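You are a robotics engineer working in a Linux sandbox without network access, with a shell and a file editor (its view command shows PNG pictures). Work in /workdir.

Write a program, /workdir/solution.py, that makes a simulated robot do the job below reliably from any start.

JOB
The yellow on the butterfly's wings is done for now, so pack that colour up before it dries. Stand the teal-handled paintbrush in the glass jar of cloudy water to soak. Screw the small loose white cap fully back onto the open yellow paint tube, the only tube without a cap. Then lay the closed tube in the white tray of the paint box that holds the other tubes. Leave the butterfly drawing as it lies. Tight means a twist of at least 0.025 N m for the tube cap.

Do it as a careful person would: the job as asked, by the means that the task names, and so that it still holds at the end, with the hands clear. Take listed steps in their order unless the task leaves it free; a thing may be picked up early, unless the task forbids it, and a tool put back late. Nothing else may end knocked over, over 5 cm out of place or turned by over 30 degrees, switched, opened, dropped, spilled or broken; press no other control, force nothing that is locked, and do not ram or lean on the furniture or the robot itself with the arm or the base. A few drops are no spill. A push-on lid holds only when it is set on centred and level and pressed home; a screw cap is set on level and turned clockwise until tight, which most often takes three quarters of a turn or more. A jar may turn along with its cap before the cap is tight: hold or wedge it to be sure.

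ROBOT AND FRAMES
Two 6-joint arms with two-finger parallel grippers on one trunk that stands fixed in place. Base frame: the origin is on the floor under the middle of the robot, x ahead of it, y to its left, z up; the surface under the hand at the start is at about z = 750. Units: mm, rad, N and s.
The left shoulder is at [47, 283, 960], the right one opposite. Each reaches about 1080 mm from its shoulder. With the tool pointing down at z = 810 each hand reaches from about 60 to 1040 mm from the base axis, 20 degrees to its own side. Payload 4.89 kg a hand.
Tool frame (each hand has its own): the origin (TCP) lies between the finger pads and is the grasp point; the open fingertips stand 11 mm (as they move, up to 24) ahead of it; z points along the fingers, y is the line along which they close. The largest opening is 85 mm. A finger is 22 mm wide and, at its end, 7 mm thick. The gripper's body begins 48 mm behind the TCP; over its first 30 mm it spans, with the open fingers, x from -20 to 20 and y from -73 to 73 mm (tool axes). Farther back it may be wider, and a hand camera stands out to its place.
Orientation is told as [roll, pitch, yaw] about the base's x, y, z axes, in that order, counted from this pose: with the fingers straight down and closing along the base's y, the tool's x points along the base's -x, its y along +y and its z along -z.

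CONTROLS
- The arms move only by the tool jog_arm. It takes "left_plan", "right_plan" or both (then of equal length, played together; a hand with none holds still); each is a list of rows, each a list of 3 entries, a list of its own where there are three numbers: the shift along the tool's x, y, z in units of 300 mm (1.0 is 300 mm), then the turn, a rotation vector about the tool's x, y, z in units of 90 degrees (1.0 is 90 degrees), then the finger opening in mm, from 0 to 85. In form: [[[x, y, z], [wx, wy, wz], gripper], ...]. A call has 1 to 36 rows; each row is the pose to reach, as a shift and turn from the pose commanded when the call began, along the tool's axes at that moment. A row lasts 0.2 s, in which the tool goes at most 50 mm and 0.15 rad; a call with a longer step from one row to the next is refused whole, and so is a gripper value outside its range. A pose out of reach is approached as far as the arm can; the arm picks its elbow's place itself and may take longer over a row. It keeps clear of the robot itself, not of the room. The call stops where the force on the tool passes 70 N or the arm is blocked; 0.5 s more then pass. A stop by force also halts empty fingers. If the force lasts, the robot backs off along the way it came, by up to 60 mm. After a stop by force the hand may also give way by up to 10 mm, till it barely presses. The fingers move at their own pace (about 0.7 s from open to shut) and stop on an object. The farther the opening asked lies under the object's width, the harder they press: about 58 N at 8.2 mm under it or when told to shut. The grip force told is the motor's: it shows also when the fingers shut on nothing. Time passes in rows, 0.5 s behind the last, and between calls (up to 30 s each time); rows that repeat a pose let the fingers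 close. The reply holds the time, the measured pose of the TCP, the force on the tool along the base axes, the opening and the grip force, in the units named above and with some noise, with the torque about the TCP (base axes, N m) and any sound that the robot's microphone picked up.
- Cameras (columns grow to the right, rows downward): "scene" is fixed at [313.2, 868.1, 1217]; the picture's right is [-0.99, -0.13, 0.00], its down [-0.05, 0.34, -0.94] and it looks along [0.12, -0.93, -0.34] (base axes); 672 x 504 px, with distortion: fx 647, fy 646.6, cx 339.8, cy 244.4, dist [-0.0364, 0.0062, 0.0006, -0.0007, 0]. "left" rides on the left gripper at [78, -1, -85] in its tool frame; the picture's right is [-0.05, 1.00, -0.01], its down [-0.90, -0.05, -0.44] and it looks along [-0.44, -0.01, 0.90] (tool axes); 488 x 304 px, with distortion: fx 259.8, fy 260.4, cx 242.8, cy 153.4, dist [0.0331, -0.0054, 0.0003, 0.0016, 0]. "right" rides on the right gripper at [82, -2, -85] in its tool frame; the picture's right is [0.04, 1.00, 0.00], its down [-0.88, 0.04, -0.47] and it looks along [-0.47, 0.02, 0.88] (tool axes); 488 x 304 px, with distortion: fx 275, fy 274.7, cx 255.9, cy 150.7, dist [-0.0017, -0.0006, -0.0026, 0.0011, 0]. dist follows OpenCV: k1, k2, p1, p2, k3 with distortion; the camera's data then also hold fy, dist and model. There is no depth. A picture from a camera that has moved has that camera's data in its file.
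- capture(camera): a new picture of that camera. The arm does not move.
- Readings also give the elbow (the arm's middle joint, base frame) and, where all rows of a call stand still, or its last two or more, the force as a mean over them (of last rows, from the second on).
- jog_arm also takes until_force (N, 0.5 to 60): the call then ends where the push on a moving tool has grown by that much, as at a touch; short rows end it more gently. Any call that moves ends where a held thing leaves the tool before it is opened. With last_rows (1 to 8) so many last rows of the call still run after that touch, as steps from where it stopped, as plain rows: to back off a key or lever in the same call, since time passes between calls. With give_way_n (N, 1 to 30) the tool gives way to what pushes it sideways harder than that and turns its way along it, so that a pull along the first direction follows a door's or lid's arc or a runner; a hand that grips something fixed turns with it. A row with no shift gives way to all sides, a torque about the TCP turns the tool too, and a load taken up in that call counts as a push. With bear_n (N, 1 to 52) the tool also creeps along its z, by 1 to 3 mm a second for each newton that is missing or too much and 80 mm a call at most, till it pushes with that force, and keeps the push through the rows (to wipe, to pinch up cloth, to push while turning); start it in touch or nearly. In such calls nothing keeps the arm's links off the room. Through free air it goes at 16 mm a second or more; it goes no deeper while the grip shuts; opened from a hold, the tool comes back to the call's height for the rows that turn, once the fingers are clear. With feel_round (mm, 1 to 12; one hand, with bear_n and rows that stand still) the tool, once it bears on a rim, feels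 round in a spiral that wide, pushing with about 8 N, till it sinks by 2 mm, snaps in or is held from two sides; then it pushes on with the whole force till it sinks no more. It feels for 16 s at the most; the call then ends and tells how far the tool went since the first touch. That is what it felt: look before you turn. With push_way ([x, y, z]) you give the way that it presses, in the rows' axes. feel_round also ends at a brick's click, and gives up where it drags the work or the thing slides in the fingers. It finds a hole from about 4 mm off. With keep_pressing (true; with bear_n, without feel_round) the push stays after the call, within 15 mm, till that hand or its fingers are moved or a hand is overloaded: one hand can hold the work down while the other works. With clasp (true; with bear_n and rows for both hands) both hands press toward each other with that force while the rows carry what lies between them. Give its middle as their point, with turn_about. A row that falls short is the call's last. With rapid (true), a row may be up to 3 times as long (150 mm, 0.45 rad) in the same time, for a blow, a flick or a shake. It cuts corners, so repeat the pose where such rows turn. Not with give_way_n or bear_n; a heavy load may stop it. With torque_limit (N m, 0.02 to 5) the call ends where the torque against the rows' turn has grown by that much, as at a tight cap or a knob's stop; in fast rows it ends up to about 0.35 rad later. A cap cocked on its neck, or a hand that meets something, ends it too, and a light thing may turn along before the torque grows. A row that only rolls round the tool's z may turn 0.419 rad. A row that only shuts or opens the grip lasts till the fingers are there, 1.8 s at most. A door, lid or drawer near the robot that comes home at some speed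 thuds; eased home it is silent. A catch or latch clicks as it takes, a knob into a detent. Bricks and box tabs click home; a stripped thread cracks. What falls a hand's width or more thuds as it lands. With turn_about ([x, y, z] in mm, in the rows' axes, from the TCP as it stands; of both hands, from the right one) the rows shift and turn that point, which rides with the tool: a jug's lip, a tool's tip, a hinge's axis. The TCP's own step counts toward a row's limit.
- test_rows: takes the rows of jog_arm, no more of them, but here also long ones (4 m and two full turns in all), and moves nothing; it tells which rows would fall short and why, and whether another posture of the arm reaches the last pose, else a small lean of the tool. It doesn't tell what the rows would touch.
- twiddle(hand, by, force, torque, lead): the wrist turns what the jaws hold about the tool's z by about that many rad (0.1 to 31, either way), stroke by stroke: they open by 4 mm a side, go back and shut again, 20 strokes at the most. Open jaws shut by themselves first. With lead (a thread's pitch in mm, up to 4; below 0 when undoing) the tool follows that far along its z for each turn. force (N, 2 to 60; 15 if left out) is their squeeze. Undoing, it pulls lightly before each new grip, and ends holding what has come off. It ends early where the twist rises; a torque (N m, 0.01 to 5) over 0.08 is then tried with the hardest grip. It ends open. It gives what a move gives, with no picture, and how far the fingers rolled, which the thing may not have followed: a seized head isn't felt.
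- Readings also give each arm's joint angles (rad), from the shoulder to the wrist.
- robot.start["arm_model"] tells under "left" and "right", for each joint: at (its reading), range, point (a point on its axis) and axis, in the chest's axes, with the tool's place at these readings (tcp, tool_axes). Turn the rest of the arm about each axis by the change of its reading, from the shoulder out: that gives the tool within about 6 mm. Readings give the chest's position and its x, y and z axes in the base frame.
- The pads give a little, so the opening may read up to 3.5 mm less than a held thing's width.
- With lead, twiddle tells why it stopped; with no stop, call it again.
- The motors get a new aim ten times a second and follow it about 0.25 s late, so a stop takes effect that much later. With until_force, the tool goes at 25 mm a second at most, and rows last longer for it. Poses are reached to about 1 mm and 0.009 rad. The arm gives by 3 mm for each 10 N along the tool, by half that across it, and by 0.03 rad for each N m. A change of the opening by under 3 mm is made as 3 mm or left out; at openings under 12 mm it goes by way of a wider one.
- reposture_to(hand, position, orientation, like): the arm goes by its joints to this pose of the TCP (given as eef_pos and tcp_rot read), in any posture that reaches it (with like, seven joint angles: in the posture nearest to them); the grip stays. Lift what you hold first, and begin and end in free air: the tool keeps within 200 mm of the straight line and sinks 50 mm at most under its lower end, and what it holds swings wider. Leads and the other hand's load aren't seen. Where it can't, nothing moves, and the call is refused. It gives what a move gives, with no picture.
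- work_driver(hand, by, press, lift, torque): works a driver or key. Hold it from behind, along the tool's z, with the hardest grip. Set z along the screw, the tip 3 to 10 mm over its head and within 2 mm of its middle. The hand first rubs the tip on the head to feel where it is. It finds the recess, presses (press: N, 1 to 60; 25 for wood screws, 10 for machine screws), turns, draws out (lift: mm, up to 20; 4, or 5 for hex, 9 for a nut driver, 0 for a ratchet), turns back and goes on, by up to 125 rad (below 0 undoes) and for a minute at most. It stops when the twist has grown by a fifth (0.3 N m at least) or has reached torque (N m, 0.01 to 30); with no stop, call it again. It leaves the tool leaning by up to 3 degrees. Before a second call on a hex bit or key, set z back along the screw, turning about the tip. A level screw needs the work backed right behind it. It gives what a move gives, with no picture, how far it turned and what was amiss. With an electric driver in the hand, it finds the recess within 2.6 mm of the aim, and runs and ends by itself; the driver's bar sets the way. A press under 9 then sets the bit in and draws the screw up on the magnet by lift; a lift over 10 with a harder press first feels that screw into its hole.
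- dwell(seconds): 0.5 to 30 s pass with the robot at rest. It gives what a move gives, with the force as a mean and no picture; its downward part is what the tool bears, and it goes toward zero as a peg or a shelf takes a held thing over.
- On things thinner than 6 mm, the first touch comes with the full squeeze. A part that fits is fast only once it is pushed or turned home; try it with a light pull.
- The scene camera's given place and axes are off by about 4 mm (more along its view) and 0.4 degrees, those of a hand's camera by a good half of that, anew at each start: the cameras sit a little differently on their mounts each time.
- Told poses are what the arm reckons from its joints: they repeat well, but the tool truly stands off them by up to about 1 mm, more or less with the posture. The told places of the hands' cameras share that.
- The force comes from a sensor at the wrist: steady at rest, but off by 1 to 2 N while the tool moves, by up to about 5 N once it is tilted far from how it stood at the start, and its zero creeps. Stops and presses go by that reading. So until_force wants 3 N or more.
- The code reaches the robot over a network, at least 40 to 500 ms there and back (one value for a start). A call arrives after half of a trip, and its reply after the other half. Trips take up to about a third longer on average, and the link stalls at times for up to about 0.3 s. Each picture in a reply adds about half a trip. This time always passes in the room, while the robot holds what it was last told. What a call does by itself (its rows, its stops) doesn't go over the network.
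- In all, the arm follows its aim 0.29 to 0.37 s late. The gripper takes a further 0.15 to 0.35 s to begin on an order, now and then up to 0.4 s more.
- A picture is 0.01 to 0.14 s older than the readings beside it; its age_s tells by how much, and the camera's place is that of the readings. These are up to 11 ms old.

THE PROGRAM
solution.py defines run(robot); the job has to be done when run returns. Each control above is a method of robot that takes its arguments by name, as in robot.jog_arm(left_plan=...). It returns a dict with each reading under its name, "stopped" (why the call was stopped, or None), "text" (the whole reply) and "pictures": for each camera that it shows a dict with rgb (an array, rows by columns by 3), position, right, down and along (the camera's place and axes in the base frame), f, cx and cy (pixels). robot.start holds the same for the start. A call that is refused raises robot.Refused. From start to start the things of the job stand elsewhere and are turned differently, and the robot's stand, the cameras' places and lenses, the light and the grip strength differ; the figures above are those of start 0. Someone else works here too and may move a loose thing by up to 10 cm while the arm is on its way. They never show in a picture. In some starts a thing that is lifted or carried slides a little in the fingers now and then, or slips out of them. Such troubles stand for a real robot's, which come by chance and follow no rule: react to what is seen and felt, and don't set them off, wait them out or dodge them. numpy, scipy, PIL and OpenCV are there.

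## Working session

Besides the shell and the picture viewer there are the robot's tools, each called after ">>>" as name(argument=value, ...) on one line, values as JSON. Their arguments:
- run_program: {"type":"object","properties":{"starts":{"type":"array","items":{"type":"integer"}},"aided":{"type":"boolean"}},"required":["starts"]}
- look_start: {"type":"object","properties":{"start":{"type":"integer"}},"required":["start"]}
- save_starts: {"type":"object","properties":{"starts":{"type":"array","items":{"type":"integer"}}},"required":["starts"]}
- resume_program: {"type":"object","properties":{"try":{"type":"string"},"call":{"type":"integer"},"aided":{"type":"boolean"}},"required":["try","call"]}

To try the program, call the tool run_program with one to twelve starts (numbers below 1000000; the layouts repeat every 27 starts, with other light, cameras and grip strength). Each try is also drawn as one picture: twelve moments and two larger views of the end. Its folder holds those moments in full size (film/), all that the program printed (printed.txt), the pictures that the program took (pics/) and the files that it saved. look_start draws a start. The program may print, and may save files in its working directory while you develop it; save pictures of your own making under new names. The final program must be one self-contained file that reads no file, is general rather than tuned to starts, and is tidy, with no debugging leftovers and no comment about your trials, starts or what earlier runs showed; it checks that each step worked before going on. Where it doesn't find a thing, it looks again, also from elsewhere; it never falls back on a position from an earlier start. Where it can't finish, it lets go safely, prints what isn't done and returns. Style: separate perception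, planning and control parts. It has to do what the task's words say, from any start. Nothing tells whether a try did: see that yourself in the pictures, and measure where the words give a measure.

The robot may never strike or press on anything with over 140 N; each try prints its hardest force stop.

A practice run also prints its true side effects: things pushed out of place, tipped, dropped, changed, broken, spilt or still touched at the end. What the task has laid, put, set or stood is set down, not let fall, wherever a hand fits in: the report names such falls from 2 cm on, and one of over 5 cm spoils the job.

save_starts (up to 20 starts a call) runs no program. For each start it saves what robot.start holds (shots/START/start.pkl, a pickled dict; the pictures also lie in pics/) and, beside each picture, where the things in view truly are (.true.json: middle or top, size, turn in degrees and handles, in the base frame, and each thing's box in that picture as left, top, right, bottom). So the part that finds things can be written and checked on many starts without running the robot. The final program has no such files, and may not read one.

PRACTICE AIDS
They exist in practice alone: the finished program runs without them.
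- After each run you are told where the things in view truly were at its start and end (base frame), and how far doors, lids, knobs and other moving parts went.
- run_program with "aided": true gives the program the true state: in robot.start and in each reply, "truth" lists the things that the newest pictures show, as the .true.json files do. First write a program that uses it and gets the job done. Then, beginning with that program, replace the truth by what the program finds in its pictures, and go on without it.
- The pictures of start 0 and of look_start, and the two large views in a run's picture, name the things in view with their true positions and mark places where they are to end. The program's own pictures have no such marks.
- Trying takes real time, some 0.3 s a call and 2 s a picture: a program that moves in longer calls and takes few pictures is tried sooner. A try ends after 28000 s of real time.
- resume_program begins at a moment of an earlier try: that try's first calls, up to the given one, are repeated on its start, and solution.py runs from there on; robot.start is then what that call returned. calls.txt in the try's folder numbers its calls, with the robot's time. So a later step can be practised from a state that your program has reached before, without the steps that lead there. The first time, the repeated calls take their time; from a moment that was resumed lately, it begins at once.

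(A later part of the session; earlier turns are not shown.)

View /tmp/a.png

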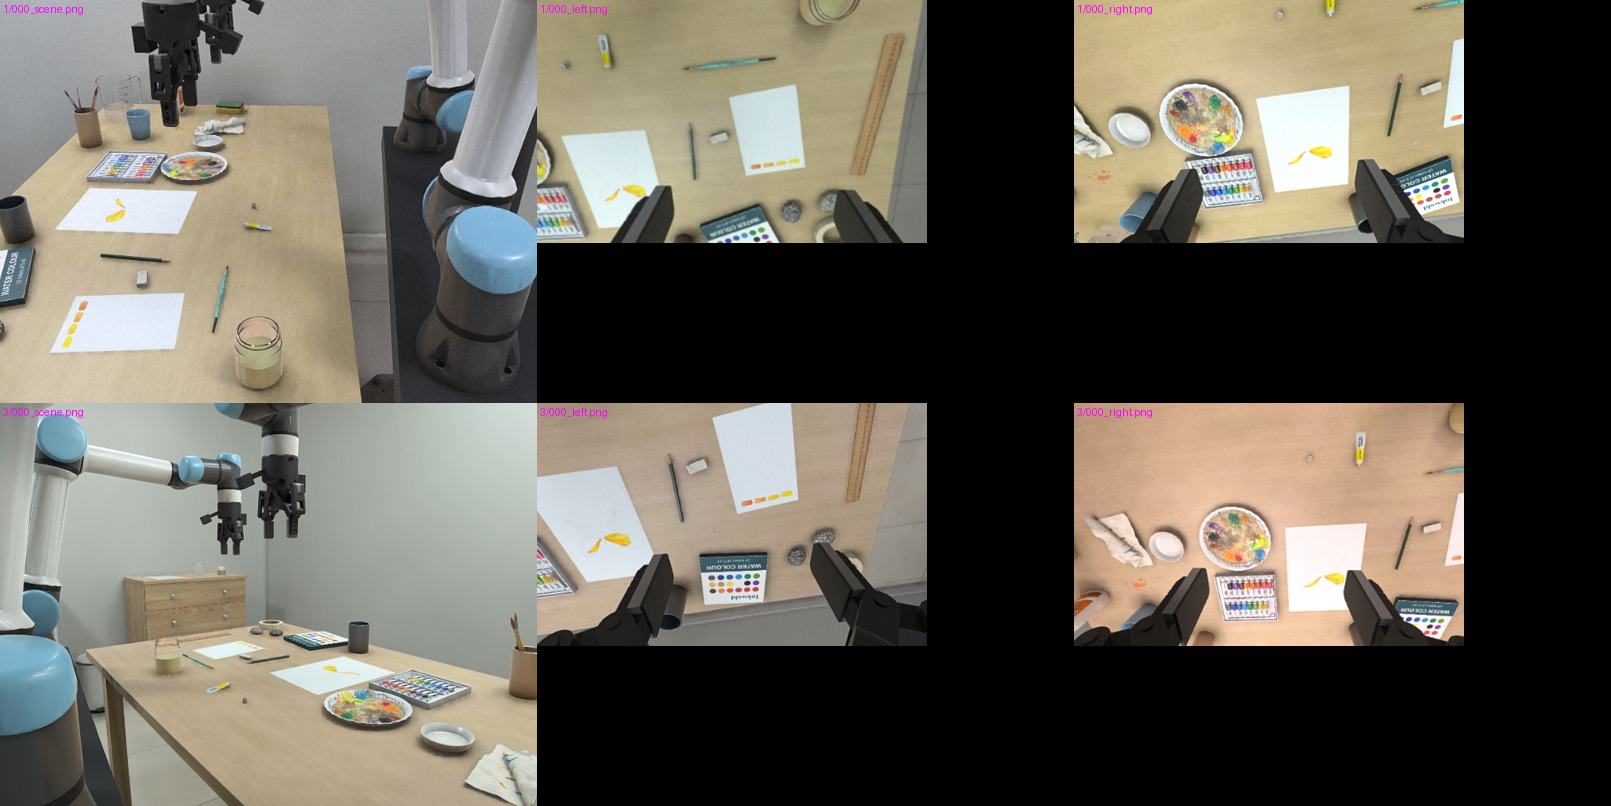

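```bash
cd /workdir && ls runs/011_start1; cut -c1-170 runs/009_start1/printed.txt | tail -32; echo; cut -c1-170 runs/010_start1/printed.txt | tail -32; echo; cut -c1-150 runs/011_start1/printed.txt
```

```text
calls.txt
film
film.png
pics
printed.txt
solution.py
1 [269.3 205.9] 44 [258.2 265.8] 88
0 [270.1 207.9] 75 [259.8 267.5] 76
0 [268.2 193.1] 74 [261.5 288.5] 90
-1 [266.4 208.6] 52 [258.4 266.6] 87
-1.6 [267.2 206.7] 66 [255.5 265.9] 91
neck [ 4.8062e+02 -1.6429e+02  8.2712e+02 -3.8000e-01  2.2000e+00 -5.0000e-02] [ 0.3  -0.7  -0.34  0.01 -0.33  0.17 -0.09  0.17  0.45  0.37 -0.06  0.33
 -0.01]
cap [ 0.46 -0.26  1.36  2.46 -1.02] [ 0.58 -0.51 -0.38 -0.31 -0.29 -0.28 -0.57  0.54  0.63  0.53  0.2   0.37
 -0.15]
above m-n [-0.3   0.59 -3.71] F [-0.2 -0.3  0.7] Tz 0.045 RF [ 0.3  1.4 -0.7] 5.5 []
above m-n [-0.39 -0.12 -1.33] F [-0.2 -0.3  1.2] Tz 0.045 RF [-0.2  1.1 -1.1] 6.2 []
down m-n [-0.43 -0.2  -1.42] F [ 0.  -0.1  0.9] Tz 0.04 RF [-0.3  1.3 -1. ] 6.0 []
down m-n [-0.59  0.69 -0.62] F [ 0.4 -0.6  1.2] Tz 0.027 RF [-0.3  1.1 -1.1] 5.9 []
down m-n [-0.18  0.23  0.72] F [ 0.1 -0.1  0.9] Tz 0.05 RF [-0.6  1.  -0.4] 6.1 []
down m-n [-0.18  0.23  0.72] F [ 0.4 -0.2  0.7] Tz 0.05 RF [-0.6  0.8 -0.3] 5.8 []
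down m-n [-0.16  0.06  1.17] F [ 0.6  0.6 -1.5] Tz 0.045 RF [-0.9  0.1  2.1] 5.9 []
down m-n [-0.04  0.1   1.8 ] F [ 0.8  0.2 -3.9] Tz 0.05 RF [-1.6  0.6  4.2] 6.0 []
turn0 m-n [ 0.13 -0.64  2.33] F [ 0.5  0.3 -3.8] Tz 0.05 RF [-0.4  0.3  3.9] 5.5 []
turn1 m-n [ 0.65 -1.25  2.33] F [-0.3  1.1 -2.7] Tz 0.018 RF [ 0.  -0.3  3.2] 5.1 []
turn2 m-n [ 0.44 -1.05  2.38] F [-0.1  0.3 -2.3] Tz 0.041 RF [-0.2  0.4  3.2] 5.2 []
turn3 m-n [ 0.79 -1.16  2.73] F [-0.2  0.5 -2.1] Tz 0.032 RF [0.1 0.1 3. ] 5.3 []
turn4 m-n [ 0.84 -0.62  2.91] F [-0.5 -0.6 -1.5] Tz 0.032 RF [-0.1  0.9  2.4] 5.4 []
turn5 m-n [ 0.79 -0.6   3.27] F [-0.2  0.1 -1.8] Tz 0.036 RF [0.  0.7 2.5] 5.5 []
turn6 m-n [ 0.76 -0.01  3.41] F [ 0.1 -0.9 -1.7] Tz 0.014 RF [-0.2  1.5  2. ] 5.2 []
turn7 m-n [0.66 0.09 3.68] F [ 0.1 -0.5 -2.2] Tz 0.05 RF [-0.2  1.   2.2] 4.9 []
turn8 m-n [ 0.57 -0.01  3.68] F [-0.2 -0.7 -0.8] Tz 0.032 RF [-0.4  1.   1.2] 5.0 []
turn9 m-n [0.44 0.01 3.72] F [-0.1 -0.3  0.4] Tz 0.041 RF [-0.5  0.9  0.4] 4.3 []

dwell m-n [0.6 0.6 4.5] F [ 0.4 -0.7 -1. ] Tz 0.032 RT 14.155 15.6 4.8 10.4 45.7 []
dwell m-n [0.6 0.6 4.5] F [-0.1 -0.9 -1.2] Tz 0.028 RT 10.424 15.6 4.7 10.0 44.2 []
dwell m-n [0.6 0.6 4.5] F [ 0.2 -1.  -0.9] Tz 0.023 RT 10.04 15.6 4.7 10.0 43.3 []
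dwell m-n [0.6 0.6 4.5] F [ 0.1 -1.3 -1.2] Tz 0.023 RT 10.744 15.6 4.3 10.0 44.0 []
pull m-n [0.4 0.4 4. ] F [ 0.9 -0.6  2. ] Tz 0.032 RT 26.76 15.6 4.7 10.0 43.3 []
back m-n [0.5 0.6 4.3] F [ 0.6 -1.2 -0.4] Tz 0.027 RT 15.993 15.6 4.4 10.0 43.7 []
wound m-n [-1.   1.1  4.3] F [-0.6 -0.9  1.3] Tz 0.05 RT 6.67 15.6 4.4 19.6 0.1 []
grip m-n [-1.   1.1  4.3] F [-0.5 -0.8  1.2] Tz 0.054 RT 1.18 15.6 3.9 10.0 15.7 []
turn0 m-n [-0.3 -0.2  4.2] F [-2.8  0.5  1. ] Tz 0.022 RT -50.596 15.6 5.4 10.0 16.2 []
turn1 m-n [-0.4 -0.3  4.3] F [-1.  -0.8  1.7] Tz 0.036 RT -13.244 15.6 4.2 10.0 16.1 []
turn2 m-n [-0.  -0.8  4.5] F [-0.9 -1.1  1.2] Tz 0.049 RT -15.794 15.6 3.8 10.0 16.9 []
turn3 m-n [ 0.  -1.   4.8] F [-0.2 -1.5  0.8] Tz 0.04 RT -0.251 15.6 4.9 10.0 15.9 []
turn4 m-n [ 0.5 -0.6  4.9] F [ 0.1 -1.7  0.9] Tz 0.041 RT 7.95 15.6 4.8 10.0 15.8 []
turn5 m-n [ 1.4 -0.7  5.2] F [-0.3 -1.6  1.1] Tz 0.023 RT 1.95 15.6 4.7 10.0 15.7 []
turn6 m-n [ 0.9 -0.4  5.3] F [ 1.9 -1.3  1.7] Tz 0.046 RT 44.843 15.6 4.3 10.0 15.6 []
turn7 m-n [1.  0.1 5.3] F [ 0.5 -0.7  1.6] Tz 0.059 RT 21.232 15.6 4.0 10.0 15.6 []
turn8 m-n [0.8 0.7 5.4] F [ 1.1 -0.7  1.1] Tz 0.072 RT 21.374 15.6 5.0 10.0 15.6 []
turn9 m-n [0.3 0.3 5.1] F [-0.5 -0.6 -1.5] Tz 0.049 RT -6.968 16.0 5.0 9.6 13.9 []
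wound m-n [-1.2  1.2  5. ] F [-0.1 -0.8  1.7] Tz 0.04 RT 4.898 16.0 4.8 20.0 0.1 []
grip m-n [-0.7  1.   4.8] F [ 0.3 -1.2  1.1] Tz 0.037 RT 14.129 16.0 5.0 10.0 57.1 []
turn0 m-n [ 0.1 -0.2  5.9] F [ 0.2 -0.6  0.4] Tz 0.045 RT 1.228 15.2 1.9 10.0 56.3 ['stopped in row 5 (right hand): the held thing left the tool; the commanded pose is no
turn1 m-n [ 0.3 -0.3  5.9] F [-0.3 -0.7  1.3] Tz 0.041 RT -5.112 14.8 0.2 10.0 56.8 []
turn2 m-n [ 0.8 -0.1  5.9] F [-0.5 -0.5  1.4] Tz 0.018 RT -5.186 14.8 0.1 10.0 56.3 []
turn3 m-n [ 0.9 -0.1  5.9] F [-0.6 -0.4  1.4] Tz 0.036 RT -1.408 14.8 0.1 10.0 56.1 []
turn4 m-n [1.  0.2 6. ] F [ 0.  -0.4  1.5] Tz 0.041 RT 6.607 14.8 0.1 10.0 56.5 []
turn5 m-n [0.7 0.6 6.4] F [0.  1.9 0.3] Tz 0.05 RT 7.306 15.2 3.1 10.0 55.8 []
turn6 m-n [0.7 0.8 6.4] F [0.1 0.3 1.3] Tz 0.037 RT 10.112 15.2 1.9 10.0 55.9 []
turn7 m-n [0.7 1.  6.4] F [-0.2 -0.9  1. ] Tz 0.018 RT -5.177 14.8 0.2 10.0 56.4 []
turn8 m-n [0.8 0.5 6.8] F [-0.2 -0.9  1.5] Tz 0.036 RT 5.189 14.8 0.3 10.0 55.9 []
turn9 m-n [0.7 0.7 6.9] F [ 0.2 -0.5  1.5] Tz 0.036 RT 5.128 14.8 0.4 10.0 56.1 []

firm [0.5 0.4 4. ] F [ 0.4 -1.4 -2.1] Tz 0.036 0.015 14.4 27.3 44.7 []
dwell [0.4 0.4 4. ] F [ 0.1 -1.3 -1.5] Tz 0.019 0.087 14.4 27.0 44.1 []
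wound [-1.   0.8  4.4] F [-0.1 -0.8  1.3] Tz 0.036 0.064 14.4 27.3 0.0 ['left hand out of reach, approached as far as the arm can: row 7 (row 7']
grip [-0.5  0.4  4.3] F [ 0.7 -0.8  1.2] Tz 0.036 0.014 14.4 26.0 32.7 []
turn0 [-0.2 -0.1  4.6] F [-0.6 -1.   1.6] Tz 0.027 0.003 14.4 26.7 33.5 []
turn1 [0.4 0.1 4.7] F [-0.3 -1.1  1.3] Tz 0.018 -0.003 14.4 26.8 32.6 []
turn2 [0.5 0.6 5.1] F [ 1.2 -1.6  1.4] Tz 0.036 0.04 14.4 26.3 32.6 []
fine0 [0.6 0.6 5.1] F [ 0.2 -0.9  1.3] Tz 0.023 -0.019 14.4 27.0 32.9 []
fine1 [0.2 0.9 5. ] F [ 1.7 -1.8  1.7] Tz 0.019 -0.015 14.4 26.4 33.1 []
fine2 [0.5 0.9 5.2] F [ 0.9 -1.3  1.3] Tz 0.054 -0.044 14.4 27.1 32.2 []
fine3 [0.5 0.8 5.2] F [ 0.1 -0.8  1.4] Tz 0.054 -0.046 14.4 26.4 32.8 []
fine4 [0.3 1.  5.1] F [ 0.4 -1.5  1.8] Tz 0.068 -0.016 14.4 26.8 33.3 []
fine5 [-0.   0.8  5.2] F [ 0.4 -0.9  1.7] Tz 0.202 -0.174 14.4 26.6 33.4 []
fine6 [-0.1  1.   5.5] F [-0.1 -0.9  2.2] Tz 0.215 -0.192 14.4 26.7 34.4 []
fine7 [-0.1  0.9  5.5] F [-0.2 -0.7  1.3] Tz 0.148 -0.123 14.4 26.9 58.2 []
fine8 [-0.1  0.8  5.5] F [ 0.2 -0.8  1. ] Tz 0.144 -0.118 14.4 27.8 56.8 []
fine9 [-0.1  0.7  5.5] F [ 0.  -1.   1.8] Tz 0.125 -0.07 14.4 27.6 55.0 []
fine10 [-0.4  0.8  5.5] F [ 1.  -1.1  1.4] Tz 0.211 -0.191 14.4 27.5 53.9 []
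fine11 [-0.4  0.5  5.3] F [ 0.2 -3.5  2.9] Tz 0.188 -0.117 14.8 26.7 54.5 []
fine12 [-0.5  0.2  5.2] F [-0.7 -3.2  2.7] Tz 0.148 -0.098 14.4 27.3 54.1 []
fine13 [-0.5  0.3  5.3] F [-1.1 -2.9  2.8] Tz 0.103 -0.075 14.4 21.1 54.1 []
fine14 [-0.6  0.1  5.5] F [-0.4 -2.   2. ] Tz 0.058 -0.051 14.0 17.3 54.1 []
```

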